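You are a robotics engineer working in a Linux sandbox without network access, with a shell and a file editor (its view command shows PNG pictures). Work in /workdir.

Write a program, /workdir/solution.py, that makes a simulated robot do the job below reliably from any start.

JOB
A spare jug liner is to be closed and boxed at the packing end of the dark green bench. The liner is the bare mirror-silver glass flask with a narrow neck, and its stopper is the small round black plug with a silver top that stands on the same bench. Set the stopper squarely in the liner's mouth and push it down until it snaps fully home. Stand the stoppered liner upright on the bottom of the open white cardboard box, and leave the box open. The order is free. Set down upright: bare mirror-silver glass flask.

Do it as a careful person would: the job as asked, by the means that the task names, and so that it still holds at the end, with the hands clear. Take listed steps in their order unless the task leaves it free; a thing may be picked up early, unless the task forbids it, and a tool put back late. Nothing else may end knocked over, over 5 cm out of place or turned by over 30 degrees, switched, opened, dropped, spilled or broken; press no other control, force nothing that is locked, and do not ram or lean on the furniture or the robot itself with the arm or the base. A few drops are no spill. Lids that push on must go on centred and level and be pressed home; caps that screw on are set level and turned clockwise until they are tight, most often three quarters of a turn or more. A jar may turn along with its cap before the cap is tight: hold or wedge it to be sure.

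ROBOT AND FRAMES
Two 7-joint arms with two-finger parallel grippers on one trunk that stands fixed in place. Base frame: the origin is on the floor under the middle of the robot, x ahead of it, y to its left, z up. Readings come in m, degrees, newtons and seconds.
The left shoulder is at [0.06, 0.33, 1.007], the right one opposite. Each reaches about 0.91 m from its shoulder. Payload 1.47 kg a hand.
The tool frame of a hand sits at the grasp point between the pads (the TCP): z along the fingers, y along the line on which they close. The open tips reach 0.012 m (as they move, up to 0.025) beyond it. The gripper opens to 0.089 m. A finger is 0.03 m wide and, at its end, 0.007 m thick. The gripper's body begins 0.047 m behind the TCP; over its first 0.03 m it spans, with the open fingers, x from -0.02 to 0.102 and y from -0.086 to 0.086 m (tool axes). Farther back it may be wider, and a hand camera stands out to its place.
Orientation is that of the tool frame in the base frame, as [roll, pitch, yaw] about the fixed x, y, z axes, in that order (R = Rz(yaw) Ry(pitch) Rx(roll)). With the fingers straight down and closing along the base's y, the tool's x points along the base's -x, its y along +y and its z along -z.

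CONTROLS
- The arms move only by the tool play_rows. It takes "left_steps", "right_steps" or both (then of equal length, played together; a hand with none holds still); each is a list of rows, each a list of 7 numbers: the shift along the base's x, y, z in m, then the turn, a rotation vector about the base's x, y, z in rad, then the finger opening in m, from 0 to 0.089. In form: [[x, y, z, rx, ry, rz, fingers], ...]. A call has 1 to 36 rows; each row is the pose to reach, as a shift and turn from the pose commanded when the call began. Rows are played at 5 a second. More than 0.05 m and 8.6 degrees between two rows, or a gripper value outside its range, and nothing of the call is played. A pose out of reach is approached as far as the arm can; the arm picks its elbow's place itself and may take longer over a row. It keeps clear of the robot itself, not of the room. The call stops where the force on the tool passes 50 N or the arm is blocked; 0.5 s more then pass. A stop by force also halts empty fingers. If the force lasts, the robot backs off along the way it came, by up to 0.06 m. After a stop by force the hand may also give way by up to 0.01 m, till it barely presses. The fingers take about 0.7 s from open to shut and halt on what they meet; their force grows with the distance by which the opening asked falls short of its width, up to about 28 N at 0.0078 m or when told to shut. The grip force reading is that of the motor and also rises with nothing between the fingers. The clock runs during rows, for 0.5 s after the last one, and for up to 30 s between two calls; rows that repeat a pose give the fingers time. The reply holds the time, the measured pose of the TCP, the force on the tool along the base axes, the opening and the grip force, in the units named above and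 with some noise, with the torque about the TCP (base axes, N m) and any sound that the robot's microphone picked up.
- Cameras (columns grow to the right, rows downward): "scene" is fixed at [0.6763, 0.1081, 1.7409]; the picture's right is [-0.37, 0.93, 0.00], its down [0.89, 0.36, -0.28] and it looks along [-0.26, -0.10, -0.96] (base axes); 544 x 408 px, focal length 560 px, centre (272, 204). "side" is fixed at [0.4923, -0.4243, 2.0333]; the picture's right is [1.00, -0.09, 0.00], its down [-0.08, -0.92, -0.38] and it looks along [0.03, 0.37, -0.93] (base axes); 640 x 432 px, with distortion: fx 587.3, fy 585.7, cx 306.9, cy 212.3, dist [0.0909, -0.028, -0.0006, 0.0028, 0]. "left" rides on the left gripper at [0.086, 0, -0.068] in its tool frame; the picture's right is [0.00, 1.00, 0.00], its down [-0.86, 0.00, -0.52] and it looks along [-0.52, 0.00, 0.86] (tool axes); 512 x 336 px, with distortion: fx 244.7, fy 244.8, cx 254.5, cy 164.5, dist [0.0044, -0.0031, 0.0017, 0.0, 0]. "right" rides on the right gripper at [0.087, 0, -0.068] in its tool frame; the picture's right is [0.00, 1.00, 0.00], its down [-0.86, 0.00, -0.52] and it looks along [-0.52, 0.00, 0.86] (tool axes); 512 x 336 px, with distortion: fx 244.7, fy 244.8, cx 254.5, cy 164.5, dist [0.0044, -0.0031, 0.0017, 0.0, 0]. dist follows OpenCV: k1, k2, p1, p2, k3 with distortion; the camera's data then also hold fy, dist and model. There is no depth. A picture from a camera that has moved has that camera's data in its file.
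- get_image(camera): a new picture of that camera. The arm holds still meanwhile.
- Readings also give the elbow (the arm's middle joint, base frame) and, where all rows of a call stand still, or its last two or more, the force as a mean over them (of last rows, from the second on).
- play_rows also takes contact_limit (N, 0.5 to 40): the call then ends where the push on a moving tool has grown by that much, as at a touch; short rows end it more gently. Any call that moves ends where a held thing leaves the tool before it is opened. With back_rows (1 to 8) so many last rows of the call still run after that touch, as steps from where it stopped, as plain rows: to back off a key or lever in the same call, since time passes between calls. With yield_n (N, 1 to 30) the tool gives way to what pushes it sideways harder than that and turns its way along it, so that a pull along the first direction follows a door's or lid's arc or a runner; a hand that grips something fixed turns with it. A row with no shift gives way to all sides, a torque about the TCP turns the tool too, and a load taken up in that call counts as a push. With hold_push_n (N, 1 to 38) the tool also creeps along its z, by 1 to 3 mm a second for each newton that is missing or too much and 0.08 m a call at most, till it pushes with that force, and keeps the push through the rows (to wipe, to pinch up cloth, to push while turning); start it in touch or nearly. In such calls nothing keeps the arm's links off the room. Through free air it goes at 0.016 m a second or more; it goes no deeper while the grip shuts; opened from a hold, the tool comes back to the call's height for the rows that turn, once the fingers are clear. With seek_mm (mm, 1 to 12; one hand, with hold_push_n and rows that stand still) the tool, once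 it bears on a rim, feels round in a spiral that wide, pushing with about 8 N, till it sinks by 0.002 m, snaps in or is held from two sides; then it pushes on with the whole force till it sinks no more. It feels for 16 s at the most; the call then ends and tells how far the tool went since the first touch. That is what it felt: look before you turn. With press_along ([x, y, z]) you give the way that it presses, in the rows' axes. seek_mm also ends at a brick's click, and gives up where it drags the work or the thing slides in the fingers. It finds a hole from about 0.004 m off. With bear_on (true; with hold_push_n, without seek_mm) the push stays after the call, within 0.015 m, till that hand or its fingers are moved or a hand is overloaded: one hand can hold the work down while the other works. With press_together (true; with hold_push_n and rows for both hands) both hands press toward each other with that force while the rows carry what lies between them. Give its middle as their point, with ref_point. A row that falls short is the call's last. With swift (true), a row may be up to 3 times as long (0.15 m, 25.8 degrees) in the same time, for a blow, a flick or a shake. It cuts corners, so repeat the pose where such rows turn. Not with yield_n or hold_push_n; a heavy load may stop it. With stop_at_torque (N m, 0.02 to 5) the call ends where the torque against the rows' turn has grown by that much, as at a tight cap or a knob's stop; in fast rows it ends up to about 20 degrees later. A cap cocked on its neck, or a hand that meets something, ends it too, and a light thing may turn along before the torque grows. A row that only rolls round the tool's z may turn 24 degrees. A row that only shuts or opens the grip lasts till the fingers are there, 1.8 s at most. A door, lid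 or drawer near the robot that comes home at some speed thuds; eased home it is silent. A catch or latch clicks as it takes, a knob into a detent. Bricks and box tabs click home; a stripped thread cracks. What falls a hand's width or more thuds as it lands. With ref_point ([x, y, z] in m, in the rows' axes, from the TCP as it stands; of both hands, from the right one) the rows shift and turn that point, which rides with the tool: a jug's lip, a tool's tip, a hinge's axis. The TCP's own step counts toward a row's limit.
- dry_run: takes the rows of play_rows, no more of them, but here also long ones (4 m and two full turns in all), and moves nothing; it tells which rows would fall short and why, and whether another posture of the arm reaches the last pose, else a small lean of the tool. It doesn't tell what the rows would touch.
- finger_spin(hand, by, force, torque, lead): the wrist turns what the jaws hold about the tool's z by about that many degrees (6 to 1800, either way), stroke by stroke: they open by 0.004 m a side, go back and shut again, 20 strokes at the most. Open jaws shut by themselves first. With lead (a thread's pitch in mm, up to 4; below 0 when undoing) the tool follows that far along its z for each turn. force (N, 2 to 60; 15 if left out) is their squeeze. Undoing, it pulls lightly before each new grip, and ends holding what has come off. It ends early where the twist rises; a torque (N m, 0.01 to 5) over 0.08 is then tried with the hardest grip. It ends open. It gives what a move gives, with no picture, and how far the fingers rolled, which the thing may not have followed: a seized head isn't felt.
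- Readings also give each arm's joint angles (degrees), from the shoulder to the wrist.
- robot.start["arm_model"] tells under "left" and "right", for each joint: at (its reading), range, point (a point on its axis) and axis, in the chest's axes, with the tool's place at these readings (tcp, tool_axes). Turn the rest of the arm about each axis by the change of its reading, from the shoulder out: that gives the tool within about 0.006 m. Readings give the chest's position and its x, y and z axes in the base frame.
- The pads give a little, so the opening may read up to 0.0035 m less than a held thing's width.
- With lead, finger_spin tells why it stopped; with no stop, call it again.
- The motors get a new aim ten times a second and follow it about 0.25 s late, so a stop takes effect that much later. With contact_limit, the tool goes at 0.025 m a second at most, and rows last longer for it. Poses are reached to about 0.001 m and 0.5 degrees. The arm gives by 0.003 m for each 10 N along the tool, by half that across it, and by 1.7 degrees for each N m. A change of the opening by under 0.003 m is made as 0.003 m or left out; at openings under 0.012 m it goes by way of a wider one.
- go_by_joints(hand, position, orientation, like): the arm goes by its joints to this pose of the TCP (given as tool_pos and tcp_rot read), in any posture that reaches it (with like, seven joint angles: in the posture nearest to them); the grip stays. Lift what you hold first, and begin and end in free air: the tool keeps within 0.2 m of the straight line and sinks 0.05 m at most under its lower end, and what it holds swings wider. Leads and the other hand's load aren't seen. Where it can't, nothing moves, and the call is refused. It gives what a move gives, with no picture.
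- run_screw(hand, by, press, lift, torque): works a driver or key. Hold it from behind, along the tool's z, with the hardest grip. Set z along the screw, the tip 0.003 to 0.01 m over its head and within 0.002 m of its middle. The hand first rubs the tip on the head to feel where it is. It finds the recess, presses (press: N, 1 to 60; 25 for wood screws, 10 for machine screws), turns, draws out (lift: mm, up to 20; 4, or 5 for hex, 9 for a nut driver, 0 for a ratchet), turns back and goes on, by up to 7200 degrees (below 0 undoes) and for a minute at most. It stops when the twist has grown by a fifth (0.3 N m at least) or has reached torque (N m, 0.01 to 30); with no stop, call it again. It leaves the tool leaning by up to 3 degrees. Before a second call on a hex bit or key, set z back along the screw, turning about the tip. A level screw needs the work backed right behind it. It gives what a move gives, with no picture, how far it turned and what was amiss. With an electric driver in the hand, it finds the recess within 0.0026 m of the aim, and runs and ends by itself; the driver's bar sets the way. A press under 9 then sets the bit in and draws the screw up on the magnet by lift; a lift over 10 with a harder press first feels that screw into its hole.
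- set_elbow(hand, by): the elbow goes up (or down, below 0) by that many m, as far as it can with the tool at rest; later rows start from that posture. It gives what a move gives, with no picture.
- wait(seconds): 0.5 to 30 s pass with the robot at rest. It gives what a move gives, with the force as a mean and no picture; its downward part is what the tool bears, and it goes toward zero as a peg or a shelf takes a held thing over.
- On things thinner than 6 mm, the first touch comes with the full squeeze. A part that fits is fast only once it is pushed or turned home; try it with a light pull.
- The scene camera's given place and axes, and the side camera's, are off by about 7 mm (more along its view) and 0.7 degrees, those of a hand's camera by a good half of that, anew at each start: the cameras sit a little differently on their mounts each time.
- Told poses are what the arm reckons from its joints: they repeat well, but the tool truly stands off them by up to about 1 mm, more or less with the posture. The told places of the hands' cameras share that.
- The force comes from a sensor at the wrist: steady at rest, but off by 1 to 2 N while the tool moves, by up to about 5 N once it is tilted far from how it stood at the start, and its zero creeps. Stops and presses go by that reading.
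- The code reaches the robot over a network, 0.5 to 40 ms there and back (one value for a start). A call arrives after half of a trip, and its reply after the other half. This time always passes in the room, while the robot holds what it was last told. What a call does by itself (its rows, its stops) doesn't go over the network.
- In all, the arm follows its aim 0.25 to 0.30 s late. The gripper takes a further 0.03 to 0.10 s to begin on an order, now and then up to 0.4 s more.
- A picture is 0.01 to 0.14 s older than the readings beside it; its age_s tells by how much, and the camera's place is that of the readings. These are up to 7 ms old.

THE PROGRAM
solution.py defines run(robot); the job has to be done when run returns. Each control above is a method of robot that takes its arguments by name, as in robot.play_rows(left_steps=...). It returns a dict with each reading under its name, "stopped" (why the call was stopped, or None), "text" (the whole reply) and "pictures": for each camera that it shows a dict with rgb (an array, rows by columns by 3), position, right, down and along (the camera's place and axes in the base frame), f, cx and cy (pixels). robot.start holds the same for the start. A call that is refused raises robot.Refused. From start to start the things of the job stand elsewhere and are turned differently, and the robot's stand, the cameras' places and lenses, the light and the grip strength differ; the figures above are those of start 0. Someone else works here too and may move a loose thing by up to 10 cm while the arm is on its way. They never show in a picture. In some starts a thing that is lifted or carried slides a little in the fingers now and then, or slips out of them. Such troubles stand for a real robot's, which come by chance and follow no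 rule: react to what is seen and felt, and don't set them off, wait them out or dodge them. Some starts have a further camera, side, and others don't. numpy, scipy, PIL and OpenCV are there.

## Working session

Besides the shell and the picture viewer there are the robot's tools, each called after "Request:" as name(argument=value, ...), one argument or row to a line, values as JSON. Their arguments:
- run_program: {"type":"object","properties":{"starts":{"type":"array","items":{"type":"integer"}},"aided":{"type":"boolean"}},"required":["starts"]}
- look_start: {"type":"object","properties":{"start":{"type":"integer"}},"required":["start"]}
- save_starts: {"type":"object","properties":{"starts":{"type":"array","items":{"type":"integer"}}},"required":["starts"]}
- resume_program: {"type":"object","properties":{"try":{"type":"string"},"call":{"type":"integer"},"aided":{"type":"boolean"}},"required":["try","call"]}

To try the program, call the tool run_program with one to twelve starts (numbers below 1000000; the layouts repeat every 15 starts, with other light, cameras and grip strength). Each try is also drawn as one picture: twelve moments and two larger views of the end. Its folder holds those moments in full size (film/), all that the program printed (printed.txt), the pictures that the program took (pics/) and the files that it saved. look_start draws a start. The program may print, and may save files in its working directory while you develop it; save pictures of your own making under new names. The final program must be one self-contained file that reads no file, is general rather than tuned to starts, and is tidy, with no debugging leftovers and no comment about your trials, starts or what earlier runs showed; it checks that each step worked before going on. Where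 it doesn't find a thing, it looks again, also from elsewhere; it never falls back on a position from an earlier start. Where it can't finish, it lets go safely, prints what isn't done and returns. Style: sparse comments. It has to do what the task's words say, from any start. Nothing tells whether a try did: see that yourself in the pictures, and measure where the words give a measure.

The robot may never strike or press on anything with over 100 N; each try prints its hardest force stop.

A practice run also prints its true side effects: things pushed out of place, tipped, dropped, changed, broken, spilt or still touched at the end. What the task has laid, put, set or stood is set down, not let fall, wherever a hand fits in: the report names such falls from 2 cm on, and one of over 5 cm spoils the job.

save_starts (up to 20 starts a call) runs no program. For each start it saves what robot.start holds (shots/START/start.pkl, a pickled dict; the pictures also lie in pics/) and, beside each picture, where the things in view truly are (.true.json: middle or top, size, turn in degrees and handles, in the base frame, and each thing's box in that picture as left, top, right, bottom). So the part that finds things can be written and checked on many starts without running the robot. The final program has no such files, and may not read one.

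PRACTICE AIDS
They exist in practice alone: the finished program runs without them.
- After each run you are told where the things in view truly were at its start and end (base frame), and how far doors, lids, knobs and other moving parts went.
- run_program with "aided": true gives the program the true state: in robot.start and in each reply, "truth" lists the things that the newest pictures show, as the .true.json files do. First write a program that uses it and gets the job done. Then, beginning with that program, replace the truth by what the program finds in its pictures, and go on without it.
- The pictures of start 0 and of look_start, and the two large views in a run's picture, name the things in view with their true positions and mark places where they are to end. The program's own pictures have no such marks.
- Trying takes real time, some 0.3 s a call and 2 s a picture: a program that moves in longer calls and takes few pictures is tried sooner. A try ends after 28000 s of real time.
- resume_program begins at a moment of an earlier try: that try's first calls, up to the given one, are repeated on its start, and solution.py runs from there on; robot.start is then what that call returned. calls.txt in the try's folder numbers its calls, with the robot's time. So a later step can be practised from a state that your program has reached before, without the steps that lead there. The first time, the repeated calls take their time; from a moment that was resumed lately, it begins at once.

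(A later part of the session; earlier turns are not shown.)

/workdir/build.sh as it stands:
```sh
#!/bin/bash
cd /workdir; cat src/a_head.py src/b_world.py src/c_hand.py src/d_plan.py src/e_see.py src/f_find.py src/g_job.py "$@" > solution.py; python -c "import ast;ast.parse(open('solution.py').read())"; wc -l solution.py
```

```bash
cd /workdir; cat src/g_job.py; cat src/z_dev.py; cat dev/rep.py
```

```text
# ---------------------------------------------------------------- the job

SURVEYS = [{'left': [(0.70, 0.32, 0), (0.62, 0.10, 0)], 'right': [(0.64, -0.02, 0), (0.66, -0.27, 0)]},
           {'left': [(0.62, 0.25, 120), (0.60, -0.02, 170)], 'right': [(0.60, 0.05, 150), (0.64, -0.2, 110)]}]
NEARBY = grid(np.arange(-12, 13) * 0.0015, np.arange(-12, 13) * 0.0015, [0])
SLIDES = grid(np.arange(-6, 7) * 0.0015, (-0.002, 0, 0.002), np.arange(-11, 6) * 0.0015, [0])
SWINGS = grid(np.arange(-7, 8) * 0.002, np.arange(-7, 8) * 0.002, [0], np.arange(-9, 10, 3))
BOX_SHIFTS = grid(np.arange(-5, 6) * 0.003, np.arange(-5, 6) * 0.003, (-3, 0, 3), [0], [0], [0], [0])
HOPS = sorted(0.0016 * grid(range(-3, 4), range(-3, 4)) @ heading([0, 60]), key=np.linalg.norm)[:31]


def footing(place):
    return Track(place, [0.05, 0.05, 0.0006])


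class Job:
    def __init__(self, robot):
        self.robot, self.world = robot, World()
        self.hands = [Hand(robot, name, self.world) for name in ('left', 'right')]
        self.cameras = {name: Camera(0.008 if name in ('left', 'right') else 0.014)
                        for name in ('left', 'right', 'scene', *robot.start['pictures'])}
        self.closed = self.boxed = False
        self.origin, self.mirages = None, []

    # ---- looking

    def look(self, name):
        camera = self.cameras[name]
        view = View(self.robot.get_image(camera=name)['pictures'][name], camera.mount, camera.doubt)
        for hand in self.hands:
            view.blind(hand.jaws() if hand.name == name else hand.body())
        return view

    def look_at(self, hand, target, distance, yaw, skip=(), tilt=0):
        """Bring the hand's camera to a view of the target; a load is measured and left out of the view."""
        hand.travel(plan_view(hand, target, distance, yaw, skip, tilt))
        return self.look_past_load(hand)

    def look_past_load(self, hand):
        view = self.look(hand.name)
        if hand.grip is not None:
            self.measure_grip(hand, view)
            view.blind(carried(hand.load, *hand.measured()))
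        return view

    def measure_grip(self, hand, view):
        if not hand.holds():
            raise Setback('the stopper has left the fingers')
        shape = stopper_shape(in_hand(*hand.measured()))

        def match(turned, spread):
            start = nudge(shape, hand.grip + [0, 0, 0, turned], view, SLIDES)
            return fit(shape, start, [0.005, 0.0007, 0.005, spread], [view])

        grip, support = match(0, 0.01)
        if support < 0.55 or np.linalg.norm(grip[:3]) > 0.003:
            other = max((match(turned, 3) for turned in range(-15, 16, 3)), key=lambda found: found[1])
            if other[1] > support + 0.06:
                grip, support = other
        if support > 0.3:
            hand.hold(grip, self.closed)

    def locate(self, hand, shape, track, view):
        """Refine the place of a standing thing, and the camera's mount with it."""
        camera = self.cameras[hand.name]
        spread = [0.01, 0.01, 0.005, *track.spread[3:]]
        place, support = fit(shape, nudge(shape, track.values, view, NEARBY), spread, [view])
        seen_before = any(t is track for t, _ in camera.sightings)
        allowed = 0.006 if camera.calibrated else 0.018
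        if support < 0.42 or (seen_before and np.linalg.norm((place - track.values)[:2]) > allowed):
            raise Setback('a thing is not where it was seen before')
        camera.learn(track, Sighting(shape, place, view))
        return track.values.copy()

    def walk_round(self, hand, shape, foot, height):
        """Look at a standing thing from three sides, which calibrates the hand's camera; gives its track."""
        camera, track = self.cameras[hand.name], footing(foot)
        for yaw in hand.yaws(foot)[[16, 9, 2][2 * camera.calibrated:]]:
            self.locate(hand, shape, track, self.look_at(hand, track.values + height * UP, 0.16, yaw))
        camera.calibrated = True
        return track

    def refit_box(self, views, spread):
        box, support = fit(Box(), nudge(Box(), self.world.box, views[-1], BOX_SHIFTS), spread, views, (6, 4, 3, 2))
        if support < 0.4:
            raise Setback('the box is not where it was seen before')
        self.world.box = box

    def inspect_box(self, hand):
        top = np.array([*self.world.box[:2], BENCH + 0.22])
        self.refit_box([self.look_at(hand, top, 0.3, hand.pose[3], ('box',))], [0.01, 0.01, 3, 2, 6, 2, 6])

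    def survey(self):
        """Find everything afresh, from further places if need be."""
        for hand in self.hands:
            hand.park()
        views = [self.look(name) for name in self.cameras if name not in ('left', 'right')]
        for stations in SURVEYS:
            self.world.forget()
            for hand in self.hands:
                if hand.grip is None:
                    for x, y, aside in stations[hand.name]:
                        target = np.array([x, y, BENCH + 0.1])
                        views.append(self.look_at(hand, target, 0.45, hand.bearing(target) + hand.side * (35 + aside)))
                    hand.park()
            missing = self.interpret(views)
            if not missing:
                return
        raise Setback(f'the {missing} was not found')

    def interpret(self, views):
        """Fill the world from these views; gives the name of a thing that they do not show."""
        world = self.world
        yaws = np.arange(0, 180, 4.0)
        score, index, x, y = search(views, [box_template(yaw) for yaw in yaws], BENCH_AREA, 0.005, 2)[0]
        if score < 0.3:
            return 'box'
        near = [view for view in views if view.doubt < 0.01]
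        world.box = fit(Box(), [x, y, yaws[index], *FLAP_ANGLES], [0.008, 0.008, 2, 1, 4, 1, 4], near, (7, 5, 3))[0]
        world.edge, jugs = find_edge(near), find_jugs(views, world.box)
        world.jugs = spatial.cKDTree(jugs) if len(jugs) else None

        def best(templates, usual, cell=0.002, slack=1, barred=()):
            """The best match as a share of a usual true one's score, with its template and place."""
            for score, index, x, y in search(views, templates, BENCH_AREA, cell, slack):
                in_jug = world.jugs is not None and world.jugs.query([x, y, BENCH + 0.11])[0] < 0.02
                if not in_jug and all(np.hypot(x - px, y - py) > 0.03 for px, py in barred):
                    return score / usual, index, np.array([x, y, BENCH])
            return 0, 0, None

        holding = self.holder() is not None
        if holding and self.closed:
            return None
        cap, headings, guesses = [(CAP[1], 0), (DOME, -1)], np.arange(0, 360, 10.0), {}
        if not holding:
            guesses['closed'] = best([ring_template(BENCH + SEATED, cap)], 0.37)
        if not self.closed:
            guesses['open'] = best([ring_template(BENCH, [(RIM, -1), (MOUTH, 1)])], 0.53)
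            guesses['lying'] = best([lying_template(yaw) for yaw in headings], 0.6, 0.004, 2, self.mirages)
        state = max(guesses, key=lambda name: guesses[name][0])
        share, index, place = guesses[state]
        if share < 0.63:
            return 'liner'
        if state == 'closed':
            self.closed = True
            self.place_stopper(place + SEATED * UP)
            return None
        if state == 'lying':
            world.fallen = np.array([*place[:2], BENCH + LINER_RADIUS, headings[index]])
        else:
            world.liner = place
        if not holding:
            share, _, world.stopper = best([ring_template(BENCH, cap)], 0.35)
            if share < 0.63:
                return 'stopper'
        return None

    # ---- handling

    def choose_hand(self, plan_place, prepare):
        """The hand for the next carry, once its own camera has seen what matters."""
        prepared = []
        while True:
            hand, pose, free = plan_transfer(self.hands, plan_place)
            self.other(hand).park()
            if hand in prepared:
                return hand, pose
            prepare(hand, free)
            prepared.append(hand)

    def place_stopper(self, foot):
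        self.world.stopper = foot
        if self.closed:
            self.world.liner = foot - SEATED * UP

    def take(self, hand, pose, plan_place):
        """Grip the stopper by its cap and lift it; gives the weight that came with it."""
        world, shape, track = self.world, stopper_shape(), footing(self.world.stopper)
        view = self.look_at(hand, world.stopper + 0.05 * UP, 0.15, pose[3])
        self.place_stopper(self.locate(hand, shape, track, view))
        pose = plan_transfer([hand], plan_place)[1]
        hand.travel(raised(pose, 0.05))
        self.place_stopper(self.locate(hand, shape, track, self.look(hand.name)))
        pose[:2] = world.stopper[:2]
        empty = hand.force()
        hand.move([raised(pose, 0.04), pose], step=0.012, contact_limit=5)
        hand.fingers(0)
        if not hand.holds():
            raise Setback('the fingers did not close on the cap')
        self.origin = world.stopper.copy()
        self.measure_first_grip(hand, pose[4])
        world.stopper = None
        if self.closed:
            world.liner = None
        hand.move(raised(hand.pose, 0.015), step=0.006)
        return (empty - hand.force())[2]

    def measure_first_grip(self, hand, tilt):
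        """The stopper still stands, centred by the jaws, which also tells about the camera's mount."""
        view, shape = self.look(hand.name), stopper_shape(in_hand(*hand.measured()))
        height = self.world.stopper[2] + GRIP_HEIGHT - hand.measured()[0][2]
        track = Track([0, 0, height, tilt], [0.005, 0.0005, 0.0007, 0.5])
        grip, support = fit(shape, nudge(shape, track.values, view, SLIDES), [0.005, 0.002, 0.004, 0.5], [view])
        if support > 0.4 and np.abs(grip - track.values)[:3].max() < 0.005:
            self.cameras[hand.name].learn(track, Sighting(shape, grip, view))
        hand.hold(track.values.copy(), self.closed)

    def put_back(self, hand):
        """Stand what the hand holds on the bench, close to where it was taken."""
        level = BENCH + BELLY * self.closed
        places = [np.array([self.origin[0] + dx, self.origin[1] + dy, level])
                  for dx, dy in grid((0, 0.03), (0, 0.035, -0.035, 0.07, -0.07))]
        _, pose, free = best_station(hand, places, hand.grip[3], [0, 0.03, 0.06], 0.03, (), hand.pose[3], opening=WIDE)
        if free < 0.001:
            raise Setback('there is no room to set the load down')
        hand.travel(raised(pose, 0.035))
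        hand.touch_down(raised(pose, -0.012))
        self.world.stopper = np.array([*pose[:2], BENCH + SEATED * self.closed])
        self.place_stopper(self.world.stopper)
        hand.let_go()

    def plan_end(self, hand, plan_place):
        _, end, free = plan_place(hand, hand.grip, hand.pose[3])
        if free < 0.001:
            self.put_back(hand)
            raise Setback('the grip leaves no room for the hand')
        return end

    def locate_fallen(self, hand):
        world, shape = self.world, lying_shape()
        self.other(hand).park()
        middle = world.fallen[:3] - 0.04 * heading(world.fallen[3])
        for yaw in hand.yaws(middle)[[2, 8, 14]]:
            view = self.look_at(hand, middle, 0.24, yaw)
            start = nudge(shape, world.fallen, view, SWINGS)
            mouth, support = fit(shape, start, [0.01, 0.01, 0.001, 6], [view], (6, 4, 3, 2))
            if support > 0.38:
                return mouth
        self.mirages.append(world.fallen[:2])
        raise Setback('the liner does not lie where it seemed to')

    def reach_for_lip(self):
        for hand, point, path in plan_righting(self.hands):
            self.other(hand).park()
            hand.set_point(point)
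            if hand.route(path[0])[1]:
                hand.travel(path[0])
                if hand.reaches(path[1:]):
                    return hand, path
            hand.hold(None)
        raise Setback('no hand has room to stand the liner up')

    def stand_liner_up(self):
        """Take a lying liner by its lip and roll it upright on its round bottom."""
        world = self.world
        if self.holder():
            self.put_back(self.holder())
        world.fallen = self.locate_fallen(max(self.hands, key=lambda hand: hand.side * world.fallen[1]))
        hand, path = self.reach_for_lip()
        hand.fingers(RELEASE)
        hand.move(path[1], step=0.008, contact_limit=4)
        hand.fingers(0)
        if not hand.holds(LIP_WIDTH):
            raise Setback("the fingers did not close on the liner's lip")
        hand.move(path[2:], step=0.01, twist=3)
        hand.follow(raised(path[-1], -0.008), step=0.002, contact_limit=3)
        world.fallen, world.liner = None, np.array([*path[-1, :2], BENCH])
        hand.fingers(LIP_WIDTH + 0.008)
        hand.let_go(RELEASE)
        hand.fingers(WIDE)

    def close_liner(self, hand):
        world, rim = self.world, rim_shape()

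        def prepare(hand, free):
            world.liner = self.walk_round(hand, rim, world.liner, LINER_HEIGHT).values.copy()
            if free < 0.018 and box_distance(world.liner + LINER_HEIGHT * UP, world.box) < 0.15:
                self.inspect_box(hand)

        if hand is None:
            hand, pose = self.choose_hand(plan_insert, prepare)
            self.take(hand, pose, plan_insert)
        else:
            prepare(hand, 1)
        view = self.look_at(hand, world.liner + LINER_HEIGHT * UP, 0.185, self.plan_end(hand, plan_insert)[3])
        world.liner = self.locate(hand, rim, footing(world.liner), view)
        end = self.plan_end(hand, plan_insert)
        hand.travel(raised(end, 0.04))
        self.enter_mouth(hand, end)
        snapped = hand.press(33)
        self.closed = True
        self.place_stopper(np.array([*hand.pose[:2], BENCH + SEATED]))
        hand.let_go()
        if not snapped:
            self.press_with_tips(hand)

    def enter_mouth(self, hand, end):
        """Lower the plug into the mouth; where it lands on the rim, feel round for the opening."""
        above = 0.021
        self.look_past_load(hand)
        hand.follow(raised(np.append(end[:4], hand.grip[3]), above), step=0.005, contact_limit=3)
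        self.look_past_load(hand)
        for hop in HOPS:
            aim = np.array([*(end[:3] + hop), end[3], hand.grip[3]])
            hand.move([raised(hand.pose, end[2] + above - hand.pose[2]), raised(aim, above)], step=0.005)
            hand.trim()
            height = hand.touch_down(raised(aim, -0.01)) - 0.01
            if height > 0.006:
                self.look_past_load(hand)
                height = hand.pose[2] - end[2]
            if height < 0.007:
                return
            if height > 0.021:
                break
            above = height + 0.004
        hand.move(raised(hand.pose, 0.03), step=0.01)
        self.cameras[hand.name].reset()
        raise Setback('the plug did not find the mouth')

    def press_with_tips(self, hand):
        """Push on the stopper's top with the shut fingers, which cannot slide along it."""
        tilt = hand.pose[4]
        hand.fingers(0)
        hand.set_point([0.011 * np.clip(tilt / 10, -1, 1), 0, 0.025])
        top = np.array([*(self.world.stopper + STOPPER_HEIGHT * UP), *hand.pose[3:]])
        hand.move(raised(top, 0.018), step=0.01)
        if not hand.follow(raised(top, -0.008), step=0.003, contact_limit=3):
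            hand.press(38)
        hand.move(raised(top, 0.04), step=0.01)
        hand.set_point(np.zeros(3))
        hand.fingers(WIDE)

    def box_liner(self, hand):
        world = self.world

        def prepare(hand, _):
            if not self.cameras[hand.name].calibrated:
                self.place_stopper(self.walk_round(hand, stopper_shape(), world.stopper, 0.05).values.copy())
            self.inspect_box(hand)

        if hand is None:
            hand, pose = self.choose_hand(plan_boxing, prepare)
            if self.take(hand, pose, plan_boxing) < 1.5:
                if hand.holds():
                    self.closed, world.liner = False, self.origin - SEATED * UP
                    hand.hold(hand.grip)
                    hand.move(raised(hand.pose, 0.03), step=0.01)
                raise Setback('the liner did not come up with its stopper')
        hand.travel(raised(self.plan_end(hand, plan_boxing), BOX_RISE))
        self.refit_box([self.look_past_load(hand)], [0.005, 0.005, 1.5, 1, 1, 1, 1])
        end = self.plan_end(hand, plan_boxing)
        hand.travel(raised(end, BOX_RISE))
        hand.move(raised(end, 0.035), step=0.015, twist=3, contact_limit=7)
        if hand.touch_down(raised(end, -0.012)) > 0.042:
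            raise Setback('the liner came to rest above the bottom of the box')
        self.place_stopper(np.array([*end[:2], BENCH + BOX_FLOOR + SEATED]))
        hand.let_go(RELEASE)
        hand.move(raised(hand.pose, 0.06), step=0.02)
        self.locate(hand, stopper_shape(), footing(world.stopper), self.look(hand.name))

    def stands_in_box(self):
        box, liner = self.world.box, self.world.liner
        if liner is None or not self.closed:
            return False
        offset = liner - [*box[:2], 0]
        return abs(offset @ heading(box[2])) < 0.06 and abs(offset @ heading(box[2] + 90)) < 0.04

    def other(self, hand):
        return self.hands[hand is self.hands[0]]

    def holder(self):
        return next((hand for hand in self.hands if hand.grip is not None), None)

    def work(self):
        self.survey()
        if self.world.fallen is not None:
            self.stand_liner_up()
        if not self.closed:
            self.close_liner(self.holder())
        if not self.stands_in_box():
            self.box_liner(self.holder())
        self.boxed = self.stands_in_box()

    def back_off(self):
        """Let things settle, open a hand that has lost its load, and rise clear of the bench."""
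        for hand in self.hands:
            hand.force()
            if hand.opening == 0 and not (hand.grip is not None and hand.holds()):
                hand.call('wait', seconds=2)
                hand.hold(None)
                hand.fingers(RELEASE)
            if hand.grip is None:
                hand.hold(None)
            clear = TRAVEL_HEIGHT - (0 if hand.grip is None else 0.08)
            if hand.pose[2] < clear - 0.005:
                above = raised(hand.pose, clear - hand.pose[2])
                hand.follow(hand.route(above)[0], step=0.02)
            hand.opening = WIDE if hand.grip is None else 0


def run(robot):
    job, trouble = Job(robot), None
    for _ in range(7):
        try:
            job.back_off()
            job.work()
            break
        except Setback as setback:
            trouble = setback
            print(f'Setback: {setback}.')
    for step in (lambda: job.holder() and job.put_back(job.holder()), job.back_off, *(hand.park for hand in job.hands)):
        try:
            step()
        except Setback as setback:
            print(f'While clearing up: {setback}.')
    if job.boxed:
        print('Done: the stoppered liner stands upright in the open box.')
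    else:
        print(f'Not done: the liner is not {"" if job.closed else "stoppered and not "}standing in the box ({trouble}).')


import pickle, time, builtins, traceback
LOG=open('log.txt','w')
def log(*a): builtins.print(*a,file=LOG,flush=True)
def print(*a): builtins.print(*a); log(*a)
np.set_printoptions(precision=4,suppress=True,linewidth=200)
PICS=[]; JOB=[]
class Spy:
    def __init__(s, robot):
        s.r, s.start, s.Refused, s.n, s.seen = robot, robot.start, robot.Refused, 0, {}
        s.last = {}; s.note(robot.start, 'start', {})
    def note(s, r, name, k):
        prev = s.last; s.last = {**s.last, **r}
        for t in r.get('truth', []):
            if t['name'] in ('bare glass liner', 'jug stopper', 'jug box'):
                o = s.seen.get(t['name'])
                if o and (np.linalg.norm(np.subtract(o['centre'], t['centre'])) > 0.004 or abs(o['tilt']-t['tilt'])>3):
                    rel = []
                    for h in ('left', 'right'):
                        f = lambda st, th: Rotation.from_euler('xyz', st[h + '_tcp_rot'], degrees=True).as_matrix().T @ (np.array(th['centre']) - st[h + '_tool_pos'])
                        a, b = f(prev, o), f(s.last, t); rel.append((np.linalg.norm(a - b), a.round(3), b.round(3)))
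                    m = min(rel, key=lambda x: x[0])
                    if m[0] > 0.003: log('ODD', s.n, s.last['t'], t['name'], o['centre'], t['centre'], 'tilt', t['tilt'], 'yaw', o['yaw'], t['yaw'], 'L', prev['left_tool_pos'], s.last['left_tool_pos'], 'R', prev['right_tool_pos'], s.last['right_tool_pos'], m[1], m[2])
            s.seen[t['name']] = t
        if r.get('heard') or r.get('stopped'): log('   call', s.n, s.last['t'], name, r.get('heard'), str(r.get('stopped'))[:110])
        if name == 'get_image':
            tag = '/'.join(f.name for f in traceback.extract_stack()[-7:-4] if f.name not in ('g', 'f'))
            PICS.append(dict(tag=tag, n=s.n, cam=k['camera'], pic=r['pictures'][k['camera']], truth=dict(s.seen), state={a: v for a, v in s.last.items() if a not in ('pictures', 'truth', 'text')}))
    def __getattr__(s, name):
        def f(**k):
            r = getattr(s.r, name)(**k); s.n += 1; s.note(r, name, k); return r
        return f
def traced(owner, name, show):
    old = owner[name] if isinstance(owner, dict) else getattr(owner, name)
    def g(*a, **k):
        r = old(*a, **k); log(f'[{SPY.n}]', name, show(r, a)); return r
    owner.__setitem__(name, g) if isinstance(owner, dict) else setattr(owner, name, g)
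G = globals()
traced(G, 'fit', lambda r, a: (type(a[0]).__name__, r[0], round(float(r[1]), 2)))
traced(G, 'search', lambda r, a: np.array(r)[:3].round(3).tolist())
traced(G, 'plan_transfer', lambda r, a: (r[0].name, r[1], round(r[2], 4)))
traced(G, 'plan_view', lambda r, a: r)
traced(G, 'plan_righting', lambda r, a: [(p[0].name, p[2][1], p[2][-1]) for p in r[:3]])
traced(Hand, 'reaches', lambda r, a: (r, a[0].reading['text'][:200]))
traced(G, 'find_edge', lambda r, a: r)
traced(G, 'find_jugs', lambda r, a: len(r))
traced(Job, 'plan_end', lambda r, a: r)
traced(Job, 'take', lambda r, a: r)
traced(Job, 'locate', lambda r, a: (r, a[0].cameras[a[1].name].mount))
traced(Hand, 'touch_down', lambda r, a: r)
traced(Hand, 'press', lambda r, a: r)
real_run = run
old_survey = Job.survey
def limited(self):
    self.surveys = getattr(self, 'surveys', 0) + 1
    if self.surveys > 3: raise Setback('dev limit')
    old_survey(self)
Job.survey = limited
def run(robot):
    global SPY
    SPY = Spy(robot)
    try: real_run(SPY)
    finally:
        pickle.dump(PICS, open('pics.pkl', 'wb')); log('cpu', time.process_time())
import sys,glob,re
for r in sorted(glob.glob(f'/workdir/runs/{sys.argv[1]}_*'),key=lambda s:int(s.split('start')[-1])):
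    L=open(r+'/log.txt').read().split('\n'); print(r.split('/')[-1],[l for l in L if l.startswith('cpu')],'touch',[round(float(l.split()[-1])*1000,1) for l in L if 'touch_down' in l],'take',[round(float(l.split()[-1]),1) for l in L if '] take' in l],'press',[l.split()[-1] for l in L if '] press' in l],'free',[re.findall(r"'(\w+)'",l)[0][0]+str(round(1000*float(re.findall(r'float64\((.*?)\)',l)[0]))) for l in L if 'plan_transfer' in l],'minsup',min([float(l.split()[-1][:-1]) for l in L if "fit ('Round" in l] or [9]),[float(l.split()[-1][:-1]) for l in L if "fit ('Box" in l])
    for l in L:
        if l.startswith(('ODD','Setback','While','Not')): print('    ',l[:290])
```

```bash
cd /workdir; ./build.sh src/z_dev.py; ls runs | tail -3; df -h /workdir | tail -1
```

```text
1507 solution.py
028_start40
029_start40
030_start40
/dev/vda        252G  3.0G   79G   4% /
```

Request:
run_program(
  starts=[50,51,52,53,54,55,56,57,58,59,60,61],
  aided=true,
)

```text
start 50: the program ran to its end; ended at 166 s after 88 calls; force stops 0; side effects: none; picture: runs/031_start50/film.png
truly, at the start (base frame, m): bare glass liner middle [0.511, -0.023, 0.825], turned -88.0 degrees; gift box top [0.549, -0.223, 0.753], turned -61.0 degrees; jug box left flap middle [0.493, -0.121, 0.993], turned to 40.0 degrees (shut -90.0, open 40.0); jug box front flap middle [0.466, -0.268, 0.998], turned to 35.0 degrees (shut -90.0, open 35.0); jug box back flap middle [0.627, -0.181, 1.002], turned to 25.0 degrees (shut -90.0, open 35.0); jug box middle [0.549, -0.223, 0.859], turned -61.0 degrees; jug box right flap middle [0.605, -0.325, 0.993], turned to 40.0 degrees (shut -90.0, open 40.0); jug stopper middle [0.55, 0.14, 0.777], turned -90.0 degrees; silicone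 seal ring middle [0.698, 0.281, 0.922], turned -127.0 degrees; vacuum jug middle [0.693, 0.266, 0.852], turned 70.0 degrees; vacuum jug's liner middle [0.698, 0.281, 0.844], turned -127.0 degrees; silicone seal ring middle [0.649, 0.428, 0.923], turned 50.0 degrees
truly, at the end (base frame, m): bare glass liner middle [0.549, -0.221, 0.828], turned -170.0 degrees; jug box front flap middle [0.466, -0.268, 0.998], turned to 35.0 degrees (shut -90.0, open 35.0); jug box left flap middle [0.493, -0.121, 0.993], turned to 40.0 degrees (shut -90.0, open 40.0); jug box right flap middle [0.605, -0.325, 0.993], turned to 40.0 degrees (shut -90.0, open 40.0); jug stopper middle [0.549, -0.221, 0.919], turned 178.0 degrees; jug box back flap middle [0.627, -0.18, 1.002], turned to 25.0 degrees (shut -90.0, open 35.0); jug box middle [0.549, -0.223, 0.859], turned -61.0 degrees; silicone seal ring middle [0.649, 0.428, 0.923], turned 50.0 degrees; silicone seal ring middle [0.698, 0.281, 0.922], turned -127.0 degrees; vacuum jug middle [0.658, 0.415, 0.852], turned 125.0 degrees
truly, parts that move: jug box left flap turns from -90 (shut) to 40 (open) degrees: 40 at the start, 40 to 40 on the way, 40 at the end; jug box front flap turns from -90 (shut) to 35 (open) degrees: 35 at the start, 35 to 35 on the way, 35 at the end; jug box back flap turns from -90 (shut) to 35 (open) degrees: 25 at the start, 25 to 25 on the way, 25 at the end; jug box right flap turns from -90 (shut) to 40 (open) degrees: 40 at the start, 40 to 40 on the way, 40 at the end
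Done: the stoppered liner stands upright in the open box.

start 51: the program ran to its end; ended at 171 s after 94 calls; force stops 0; side effects: none; picture: runs/031_start51/film.png
truly, at the start (base frame, m): bare glass liner middle [0.6, 0.027, 0.825], turned -144.0 degrees; gift box top [0.619, -0.216, 0.753], turned -67.0 degrees; jug box front flap middle [0.533, -0.254, 0.998], turned to 35.0 degrees (shut -90.0, open 35.0); jug box left flap middle [0.572, -0.109, 0.993], turned to 40.0 degrees (shut -90.0, open 40.0); jug box right flap middle [0.665, -0.323, 0.993], turned to 40.0 degrees (shut -90.0, open 40.0); jug box back flap middle [0.7, -0.181, 1.002], turned to 25.0 degrees (shut -90.0, open 35.0); jug box middle [0.619, -0.216, 0.859], turned -67.0 degrees; jug stopper middle [0.55, 0.24, 0.777], turned -90.0 degrees; tape dispenser middle [0.67, -0.38, 0.786], turned 0.0 degrees
truly, at the end (base frame, m): bare glass liner middle [0.618, -0.22, 0.828], turned -136.0 degrees; gift box top [0.619, -0.216, 0.753], turned -67.0 degrees; jug box front flap middle [0.533, -0.254, 0.998], turned to 35.0 degrees (shut -90.0, open 35.0); jug box left flap middle [0.572, -0.109, 0.993], turned to 40.0 degrees (shut -90.0, open 40.0); jug box right flap middle [0.665, -0.323, 0.993], turned to 40.0 degrees (shut -90.0, open 40.0); jug stopper middle [0.618, -0.22, 0.919], turned -56.0 degrees; jug box back flap middle [0.7, -0.181, 1.002], turned to 25.0 degrees (shut -90.0, open 35.0); silicone seal ring middle [0.698, 0.381, 0.922], turned -127.0 degrees; jug box middle [0.619, -0.216, 0.859], turned -67.0 degrees
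truly, parts that move: jug box front flap turns from -90 (shut) to 35 (open) degrees: 35 at the start, 35 to 35 on the way, 35 at the end; jug box left flap turns from -90 (shut) to 40 (open) degrees: 40 at the start, 40 to 40 on the way, 40 at the end; jug box right flap turns from -90 (shut) to 40 (open) degrees: 40 at the start, 40 to 40 on the way, 40 at the end; jug box back flap turns from -90 (shut) to 35 (open) degrees: 25 at the start, 25 to 25 on the way, 25 at the end
Done: the stoppered liner stands upright in the open box.

start 52: the program ran to its end; ended at 178 s after 101 calls; force stops 0; side effects: none; picture: runs/031_start52/film.png
truly, at the start (base frame, m): bare glass liner middle [0.608, -0.06, 0.825], turned 50.0 degrees; gift box top [0.597, -0.315, 0.753], turned -14.0 degrees; jug box left flap middle [0.484, -0.287, 0.993], turned to 40.0 degrees (shut -90.0, open 40.0); jug box back flap middle [0.619, -0.229, 1.002], turned to 25.0 degrees (shut -90.0, open 35.0); jug box front flap middle [0.574, -0.406, 0.998], turned to 35.0 degrees (shut -90.0, open 35.0); jug box middle [0.597, -0.315, 0.859], turned -14.0 degrees; jug box right flap middle [0.71, -0.344, 0.993], turned to 40.0 degrees (shut -90.0, open 40.0); jug stopper middle [0.6, 0.14, 0.777], turned -90.0 degrees; silicone seal ring middle [0.748, 0.281, 0.922], turned -127.0 degrees
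truly, at the end (base frame, m): bare glass liner middle [0.6, -0.314, 0.828], turned 41.0 degrees; jug box left flap middle [0.484, -0.287, 0.993], turned to 40.0 degrees (shut -90.0, open 40.0); jug box front flap middle [0.574, -0.406, 0.998], turned to 35.0 degrees (shut -90.0, open 35.0); jug box back flap middle [0.619, -0.229, 1.002], turned to 25.0 degrees (shut -90.0, open 35.0); jug stopper middle [0.6, -0.314, 0.919], turned -52.0 degrees; jug box middle [0.597, -0.315, 0.859], turned -14.0 degrees; jug box right flap middle [0.71, -0.344, 0.993], turned to 40.0 degrees (shut -90.0, open 40.0)
truly, parts that move: jug box left flap turns from -90 (shut) to 40 (open) degrees: 40 at the start, 40 to 40 on the way, 40 at the end; jug box back flap turns from -90 (shut) to 35 (open) degrees: 25 at the start, 25 to 25 on the way, 25 at the end; jug box front flap turns from -90 (shut) to 35 (open) degrees: 35 at the start, 35 to 35 on the way, 35 at the end; jug box right flap turns from -90 (shut) to 40 (open) degrees: 40 at the start, 40 to 40 on the way, 40 at the end
Done: the stoppered liner stands upright in the open box.

start 53: the program ran to its end; ended at 165 s after 90 calls; force stops 0; side effects: none; picture: runs/031_start53/film.png
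truly, at the start (base frame, m): bare glass liner middle [0.583, 0.077, 0.825], turned 167.0 degrees; gift box top [0.729, -0.223, 0.753], turned 99.0 degrees; jug box back flap middle [0.641, -0.237, 1.002], turned to 25.0 degrees (shut -90.0, open 35.0); jug stopper middle [0.6, 0.24, 0.777], turned -90.0 degrees; jug box right flap middle [0.711, -0.108, 0.993], turned to 40.0 degrees (shut -90.0, open 40.0); silicone seal ring middle [0.748, 0.381, 0.922], turned -127.0 degrees; vacuum jug middle [0.743, 0.366, 0.852], turned 70.0 degrees; silicone seal ring middle [0.699, 0.528, 0.923], turned 50.0 degrees; vacuum jug's liner middle [0.748, 0.381, 0.844], turned -127.0 degrees; jug box left flap middle [0.747, -0.338, 0.993], turned to 40.0 degrees (shut -90.0, open 40.0)
truly, at the end (base frame, m): bare glass liner middle [0.73, -0.227, 0.828], turned 108.0 degrees; jug box back flap middle [0.641, -0.237, 1.002], turned to 25.0 degrees (shut -90.0, open 35.0); jug box left flap middle [0.747, -0.338, 0.993], turned to 40.0 degrees (shut -90.0, open 40.0)
truly, parts that move: jug box back flap turns from -90 (shut) to 35 (open) degrees: 25 at the start, 25 to 25 on the way, 25 at the end; jug box right flap turns from -90 (shut) to 40 (open) degrees: 40 at the start, 40 to 40 on the way, 40 at the end; jug box left flap turns from -90 (shut) to 40 (open) degrees: 40 at the start, 40 to 40 on the way, 40 at the end; jug box front flap turns from -90 (shut) to 35 (open) degrees: 35 at the start, 35 to 35 on the way, 35 at the end
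Done: the stoppered liner stands upright in the open box.

start 54: the program ran to its end; ended at 188 s after 95 calls; force stops 0; side effects: none; picture: runs/031_start54/film.png
truly, at the start (base frame, m): bare glass liner middle [0.553, 0.019, 0.825], turned -6.0 degrees; gift box top [0.675, -0.176, 0.753], turned -72.0 degrees; jug box front flap middle [0.585, -0.205, 0.998], turned to 35.0 degrees (shut -90.0, open 35.0); jug box left flap middle [0.639, -0.065, 0.993], turned to 40.0 degrees (shut -90.0, open 40.0); jug box right flap middle [0.711, -0.287, 0.993], turned to 40.0 degrees (shut -90.0, open 40.0); jug box middle [0.675, -0.176, 0.859], turned -72.0 degrees; jug box back flap middle [0.759, -0.149, 1.002], turned to 25.0 degrees (shut -90.0, open 35.0); jug stopper middle [0.6, 0.24, 0.777], turned -90.0 degrees; silicone seal ring middle [0.748, 0.381, 0.922], turned -127.0 degrees; vacuum jug middle [0.743, 0.366, 0.852], turned 70.0 degrees; tape dispenser middle [0.72, -0.38, 0.786], turned 0.0 degrees
truly, at the end (base frame, m): bare glass liner middle [0.68, -0.171, 0.828], turned -12.0 degrees; jug box front flap middle [0.585, -0.205, 0.998], turned to 35.0 degrees (shut -90.0, open 35.0); jug box right flap middle [0.711, -0.287, 0.993], turned to 40.0 degrees (shut -90.0, open 40.0); jug box left flap middle [0.639, -0.065, 0.993], turned to 40.0 degrees (shut -90.0, open 40.0); jug stopper middle [0.68, -0.171, 0.919], turned 106.0 degrees
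truly, parts that move: jug box front flap turns from -90 (shut) to 35 (open) degrees: 35 at the start, 35 to 35 on the way, 35 at the end; jug box left flap turns from -90 (shut) to 40 (open) degrees: 40 at the start, 40 to 40 on the way, 40 at the end; jug box right flap turns from -90 (shut) to 40 (open) degrees: 40 at the start, 40 to 40 on the way, 40 at the end; jug box back flap turns from -90 (shut) to 35 (open) degrees: 25 at the start, 25 to 25 on the way, 25 at the end
Done: the stoppered liner stands upright in the open box.

start 55: the program ran to its end; ended at 171 s after 92 calls; force stops 0; side effects: none; picture: runs/031_start55/film.png
truly, at the start (base frame, m): bare glass liner middle [0.592, 0.069, 0.825], turned -108.0 degrees; gift box top [0.702, -0.226, 0.753], turned -22.0 degrees; jug box left flap middle [0.594, -0.183, 0.993], turned to 40.0 degrees (shut -90.0, open 40.0); jug box front flap middle [0.667, -0.314, 0.998], turned to 35.0 degrees (shut -90.0, open 35.0); jug box back flap middle [0.735, -0.144, 1.002], turned to 25.0 degrees (shut -90.0, open 35.0); jug box middle [0.702, -0.226, 0.859], turned -22.0 degrees; jug box right flap middle [0.811, -0.269, 0.993], turned to 40.0 degrees (shut -90.0, open 40.0); jug stopper middle [0.6, 0.24, 0.777], turned -90.0 degrees
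truly, at the end (base frame, m): bare glass liner middle [0.7, -0.228, 0.828], turned 179.0 degrees; gift box top [0.702, -0.226, 0.753], turned -22.0 degrees; jug box left flap middle [0.594, -0.183, 0.993], turned to 40.0 degrees (shut -90.0, open 40.0); jug box front flap middle [0.667, -0.314, 0.998], turned to 35.0 degrees (shut -90.0, open 35.0); jug stopper middle [0.7, -0.228, 0.919], turned -165.0 degrees
truly, parts that move: jug box left flap turns from -90 (shut) to 40 (open) degrees: 40 at the start, 40 to 40 on the way, 40 at the end; jug box front flap turns from -90 (shut) to 35 (open) degrees: 35 at the start, 35 to 35 on the way, 35 at the end; jug box back flap turns from -90 (shut) to 35 (open) degrees: 25 at the start, 25 to 25 on the way, 25 at the end; jug box right flap turns from -90 (shut) to 40 (open) degrees: 40 at the start, 40 to 40 on the way, 40 at the end
Done: the stoppered liner stands upright in the open box.

start 56: the program ran to its end; ended at 169 s after 92 calls; force stops 0; side effects: none; picture: runs/031_start56/film.png
truly, at the start (base frame, m): bare glass liner middle [0.546, -0.02, 0.825], turned 167.0 degrees; gift box top [0.646, -0.279, 0.753], turned 81.0 degrees; jug box back flap middle [0.558, -0.265, 1.002], turned to 25.0 degrees (shut -90.0, open 35.0); jug box right flap middle [0.665, -0.164, 0.993], turned to 40.0 degrees (shut -90.0, open 40.0); jug box left flap middle [0.627, -0.394, 0.993], turned to 40.0 degrees (shut -90.0, open 40.0); jug box middle [0.646, -0.279, 0.859], turned 81.0 degrees; jug box front flap middle [0.739, -0.294, 0.998], turned to 35.0 degrees (shut -90.0, open 35.0); jug stopper middle [0.6, 0.19, 0.777], turned -90.0 degrees
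truly, at the end (base frame, m): bare glass liner middle [0.646, -0.28, 0.828], turned 64.0 degrees; gift box top [0.646, -0.279, 0.753], turned 81.0 degrees; jug box back flap middle [0.558, -0.265, 1.002], turned to 25.0 degrees (shut -90.0, open 35.0); jug box left flap middle [0.627, -0.394, 0.993], turned to 40.0 degrees (shut -90.0, open 40.0); jug stopper middle [0.646, -0.28, 0.919], turned 161.0 degrees; jug box right flap middle [0.665, -0.164, 0.993], turned to 40.0 degrees (shut -90.0, open 40.0); jug box front flap middle [0.739, -0.294, 0.998], turned to 35.0 degrees (shut -90.0, open 35.0); jug box middle [0.646, -0.279, 0.859], turned 81.0 degrees
truly, parts that move: jug box back flap turns from -90 (shut) to 35 (open) degrees: 25 at the start, 25 to 25 on the way, 25 at the end; jug box right flap turns from -90 (shut) to 40 (open) degrees: 40 at the start, 40 to 40 on the way, 40 at the end; jug box left flap turns from -90 (shut) to 40 (open) degrees: 40 at the start, 40 to 40 on the way, 40 at the end; jug box front flap turns from -90 (shut) to 35 (open) degrees: 35 at the start, 35 to 35 on the way, 35 at the end
Done: the stoppered liner stands upright in the open box.

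start 57: the program ran to its end; ended at 158 s after 85 calls; force stops 0; side effects: liner tipped; stopper tipped; picture: runs/031_start57/film.png
truly, at the start (base frame, m): bare glass liner middle [0.564, 0.005, 0.825], turned 118.0 degrees; gift box top [0.617, -0.202, 0.753], turned 161.0 degrees; jug box right flap middle [0.507, -0.165, 0.993], turned to 40.0 degrees (shut -90.0, open 40.0); jug box back flap middle [0.588, -0.286, 1.002], turned to 25.0 degrees (shut -90.0, open 35.0); jug box front flap middle [0.647, -0.113, 0.998], turned to 35.0 degrees (shut -90.0, open 35.0); jug box middle [0.617, -0.202, 0.859], turned 161.0 degrees; jug box left flap middle [0.727, -0.24, 0.993], turned to 40.0 degrees (shut -90.0, open 40.0); jug stopper middle [0.6, 0.14, 0.777], turned -90.0 degrees
truly, at the end (base frame, m): bare glass liner middle [0.606, 0.039, 0.796], turned 139.0 degrees; gift box top [0.617, -0.202, 0.753], turned 161.0 degrees; jug box right flap middle [0.507, -0.165, 0.993], turned to 40.0 degrees (shut -90.0, open 40.0); jug box back flap middle [0.588, -0.286, 1.002], turned to 25.0 degrees (shut -90.0, open 35.0); jug box front flap middle [0.647, -0.113, 0.998], turned to 35.0 degrees (shut -90.0, open 35.0); jug box left flap middle [0.727, -0.24, 0.993], turned to 40.0 degrees (shut -90.0, open 40.0); jug box middle [0.617, -0.202, 0.859], turned 161.0 degrees; silicone seal ring middle [0.698, 0.428, 0.922], turned 50.0 degrees
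truly, parts that move: jug box right flap turns from -90 (shut) to 40 (open) degrees: 40 at the start, 40 to 40 on the way, 40 at the end; jug box back flap turns from -90 (shut) to 35 (open) degrees: 25 at the start, 25 to 25 on the way, 25 at the end; jug box front flap turns from -90 (shut) to 35 (open) degrees: 35 at the start, 35 to 35 on the way, 35 at the end; jug box left flap turns from -90 (shut) to 40 (open) degrees: 40 at the start, 40 to 40 on the way, 40 at the end
Setback: a thing is not where it was seen before.
Setback: the stopper was not found.
Setback: the stopper was not found.
Setback: dev limit.
Setback: dev limit.
Setback: dev limit.
Setback: dev limit.
Not done: the liner is not stoppered and not standing in the box (dev limit).

start 58: the program ran to its end; ended at 149 s after 83 calls; force stops 0; side effects: none; picture: runs/031_start58/film.png
truly, at the start (base frame, m): bare glass liner middle [0.6, -0.054, 0.825], turned -125.0 degrees; gift box top [0.598, -0.309, 0.753], turned -133.0 degrees; jug box front flap middle [0.529, -0.245, 0.998], turned to 35.0 degrees (shut -90.0, open 35.0); jug box right flap middle [0.518, -0.394, 0.993], turned to 40.0 degrees (shut -90.0, open 40.0); jug box left flap middle [0.678, -0.224, 0.993], turned to 40.0 degrees (shut -90.0, open 40.0); jug box back flap middle [0.662, -0.37, 1.002], turned to 25.0 degrees (shut -90.0, open 35.0); jug box middle [0.598, -0.309, 0.859], turned -133.0 degrees; jug stopper middle [0.55, 0.14, 0.777], turned -90.0 degrees; silicone seal ring middle [0.698, 0.281, 0.922], turned -127.0 degrees; vacuum jug middle [0.693, 0.266, 0.852], turned 70.0 degrees
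truly, at the end (base frame, m): bare glass liner middle [0.599, -0.31, 0.828], turned -150.0 degrees; gift box top [0.598, -0.309, 0.753], turned -133.0 degrees; jug box right flap middle [0.518, -0.394, 0.993], turned to 40.0 degrees (shut -90.0, open 40.0); jug box front flap middle [0.529, -0.245, 0.998], turned to 35.0 degrees (shut -90.0, open 35.0); jug stopper middle [0.599, -0.31, 0.919], turned -116.0 degrees; jug box back flap middle [0.662, -0.37, 1.002], turned to 25.0 degrees (shut -90.0, open 35.0); jug box left flap middle [0.678, -0.224, 0.993], turned to 40.0 degrees (shut -90.0, open 40.0); silicone seal ring middle [0.649, 0.428, 0.923], turned 50.0 degrees; jug box middle [0.598, -0.309, 0.859], turned -133.0 degrees; silicone seal ring middle [0.698, 0.281, 0.922], turned -127.0 degrees; vacuum jug middle [0.658, 0.415, 0.852], turned 125.0 degrees
truly, parts that move: jug box front flap turns from -90 (shut) to 35 (open) degrees: 35 at the start, 35 to 35 on the way, 35 at the end; jug box right flap turns from -90 (shut) to 40 (open) degrees: 40 at the start, 40 to 40 on the way, 40 at the end; jug box left flap turns from -90 (shut) to 40 (open) degrees: 40 at the start, 40 to 40 on the way, 40 at the end; jug box back flap turns from -90 (shut) to 35 (open) degrees: 25 at the start, 25 to 25 on the way, 25 at the end
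Done: the stoppered liner stands upright in the open box.

start 59: the program ran to its end; ended at 217 s after 110 calls; force stops 0; side effects: liner tipped; picture: runs/031_start59/film.png
truly, at the start (base frame, m): bare glass liner middle [0.601, 0.069, 0.825], turned -100.0 degrees; gift box top [0.689, -0.237, 0.753], turned 180.0 degrees; jug box right flap middle [0.572, -0.237, 0.993], turned to 40.0 degrees (shut -90.0, open 40.0); jug box front flap middle [0.689, -0.143, 0.998], turned to 35.0 degrees (shut -90.0, open 35.0); jug box back flap middle [0.688, -0.326, 1.002], turned to 25.0 degrees (shut -90.0, open 35.0); jug stopper middle [0.6, 0.19, 0.777], turned -90.0 degrees; jug box middle [0.689, -0.237, 0.859], turned 180.0 degrees
truly, at the end (base frame, m): bare glass liner middle [0.602, 0.043, 0.796], turned -24.0 degrees; gift box top [0.689, -0.237, 0.753], turned 180.0 degrees; jug box right flap middle [0.572, -0.237, 0.993], turned to 40.0 degrees (shut -90.0, open 40.0); jug box back flap middle [0.688, -0.326, 1.002], turned to 25.0 degrees (shut -90.0, open 35.0); jug box front flap middle [0.689, -0.143, 0.998], turned to 35.0 degrees (shut -90.0, open 35.0)
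truly, parts that move: jug box right flap turns from -90 (shut) to 40 (open) degrees: 40 at the start, 40 to 40 on the way, 40 at the end; jug box front flap turns from -90 (shut) to 35 (open) degrees: 35 at the start, 35 to 35 on the way, 35 at the end; jug box back flap turns from -90 (shut) to 35 (open) degrees: 25 at the start, 25 to 25 on the way, 25 at the end; jug box left flap turns from -90 (shut) to 40 (open) degrees: 40 at the start, 40 to 40 on the way, 40 at the end
Setback: a thing is not where it was seen before.
Setback: the fingers did not close on the liner's lip.
Setback: the fingers did not close on the liner's lip.
Setback: dev limit.
Setback: dev limit.
Setback: dev limit.
Setback: dev limit.
Not done: the liner is not stoppered and not standing in the box (dev limit).

start 60: the program ran to its end; ended at 174 s after 94 calls; force stops 0; side effects: none; picture: runs/031_start60/film.png
truly, at the start (base frame, m): bare glass liner middle [0.611, 0.119, 0.825], turned -22.0 degrees; gift box top [0.606, -0.138, 0.753], turned 128.0 degrees; jug box right flap middle [0.534, -0.046, 0.993], turned to 40.0 degrees (shut -90.0, open 40.0); jug box back flap middle [0.536, -0.193, 1.002], turned to 25.0 degrees (shut -90.0, open 35.0); jug box front flap middle [0.68, -0.08, 0.998], turned to 35.0 degrees (shut -90.0, open 35.0); jug stopper middle [0.6, 0.24, 0.777], turned -90.0 degrees; jug box left flap middle [0.678, -0.23, 0.993], turned to 40.0 degrees (shut -90.0, open 40.0); jug box middle [0.606, -0.138, 0.859], turned 128.0 degrees; silicone seal ring middle [0.748, 0.381, 0.922], turned -127.0 degrees; vacuum jug middle [0.743, 0.366, 0.852], turned 70.0 degrees; vacuum jug's liner middle [0.748, 0.381, 0.844], turned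 -127.0 degrees; leak test card middle [0.73, 0.2, 0.75], turned -93.0 degrees
truly, at the end (base frame, m): bare glass liner middle [0.606, -0.141, 0.828], turned 18.0 degrees; gift box top [0.606, -0.138, 0.753], turned 128.0 degrees; jug box back flap middle [0.536, -0.193, 1.002], turned to 25.0 degrees (shut -90.0, open 35.0); jug box right flap middle [0.534, -0.046, 0.993], turned to 40.0 degrees (shut -90.0, open 40.0); jug box left flap middle [0.678, -0.23, 0.993], turned to 40.0 degrees (shut -90.0, open 40.0); jug stopper middle [0.606, -0.141, 0.919], turned -46.0 degrees
truly, parts that move: jug box right flap turns from -90 (shut) to 40 (open) degrees: 40 at the start, 40 to 40 on the way, 40 at the end; jug box back flap turns from -90 (shut) to 35 (open) degrees: 25 at the start, 25 to 25 on the way, 25 at the end; jug box front flap turns from -90 (shut) to 35 (open) degrees: 35 at the start, 35 to 35 on the way, 35 at the end; jug box left flap turns from -90 (shut) to 40 (open) degrees: 40 at the start, 40 to 40 on the way, 40 at the end
Done: the stoppered liner stands upright in the open box.

start 61: the program ran to its end; ended at 168 s after 94 calls; force stops 0; side effects: none; picture: runs/031_start61/film.png
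truly, at the start (base frame, m): bare glass liner middle [0.608, 0.018, 0.825], turned -176.0 degrees; gift box top [0.693, -0.263, 0.753], turned -120.0 degrees; jug box front flap middle [0.611, -0.216, 0.998], turned to 35.0 degrees (shut -90.0, open 35.0); jug stopper middle [0.6, 0.14, 0.777], turned -90.0 degrees; jug box right flap middle [0.635, -0.364, 0.993], turned to 40.0 degrees (shut -90.0, open 40.0); silicone seal ring middle [0.748, 0.281, 0.922], turned -127.0 degrees; vacuum jug middle [0.743, 0.266, 0.852], turned 70.0 degrees; silicone seal ring middle [0.699, 0.428, 0.923], turned 50.0 degrees; vacuum jug's liner middle [0.748, 0.281, 0.844], turned -127.0 degrees; vacuum jug middle [0.708, 0.415, 0.852], turned 125.0 degrees; jug box left flap middle [0.751, -0.162, 0.993], turned to 40.0 degrees (shut -90.0, open 40.0); leak test card middle [0.73, 0.1, 0.75], turned -93.0 degrees; vacuum jug's liner middle [0.699, 0.428, 0.845], turned 50.0 degrees
truly, at the end (base frame, m): bare glass liner middle [0.693, -0.264, 0.828], turned -172.0 degrees; gift box top [0.693, -0.263, 0.753], turned -120.0 degrees; jug box front flap middle [0.611, -0.216, 0.998], turned to 35.0 degrees (shut -90.0, open 35.0); jug box right flap middle [0.635, -0.364, 0.993], turned to 40.0 degrees (shut -90.0, open 40.0); jug stopper middle [0.693, -0.264, 0.919], turned -88.0 degrees; silicone seal ring middle [0.699, 0.428, 0.923], turned 50.0 degrees
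truly, parts that move: jug box front flap turns from -90 (shut) to 35 (open) degrees: 35 at the start, 35 to 35 on the way, 35 at the end; jug box right flap turns from -90 (shut) to 40 (open) degrees: 40 at the start, 40 to 40 on the way, 40 at the end; jug box left flap turns from -90 (shut) to 40 (open) degrees: 40 at the start, 40 to 40 on the way, 40 at the end; jug box back flap turns from -90 (shut) to 35 (open) degrees: 25 at the start, 25 to 25 on the way, 25 at the end
Done: the stoppered liner stands upright in the open box.
```

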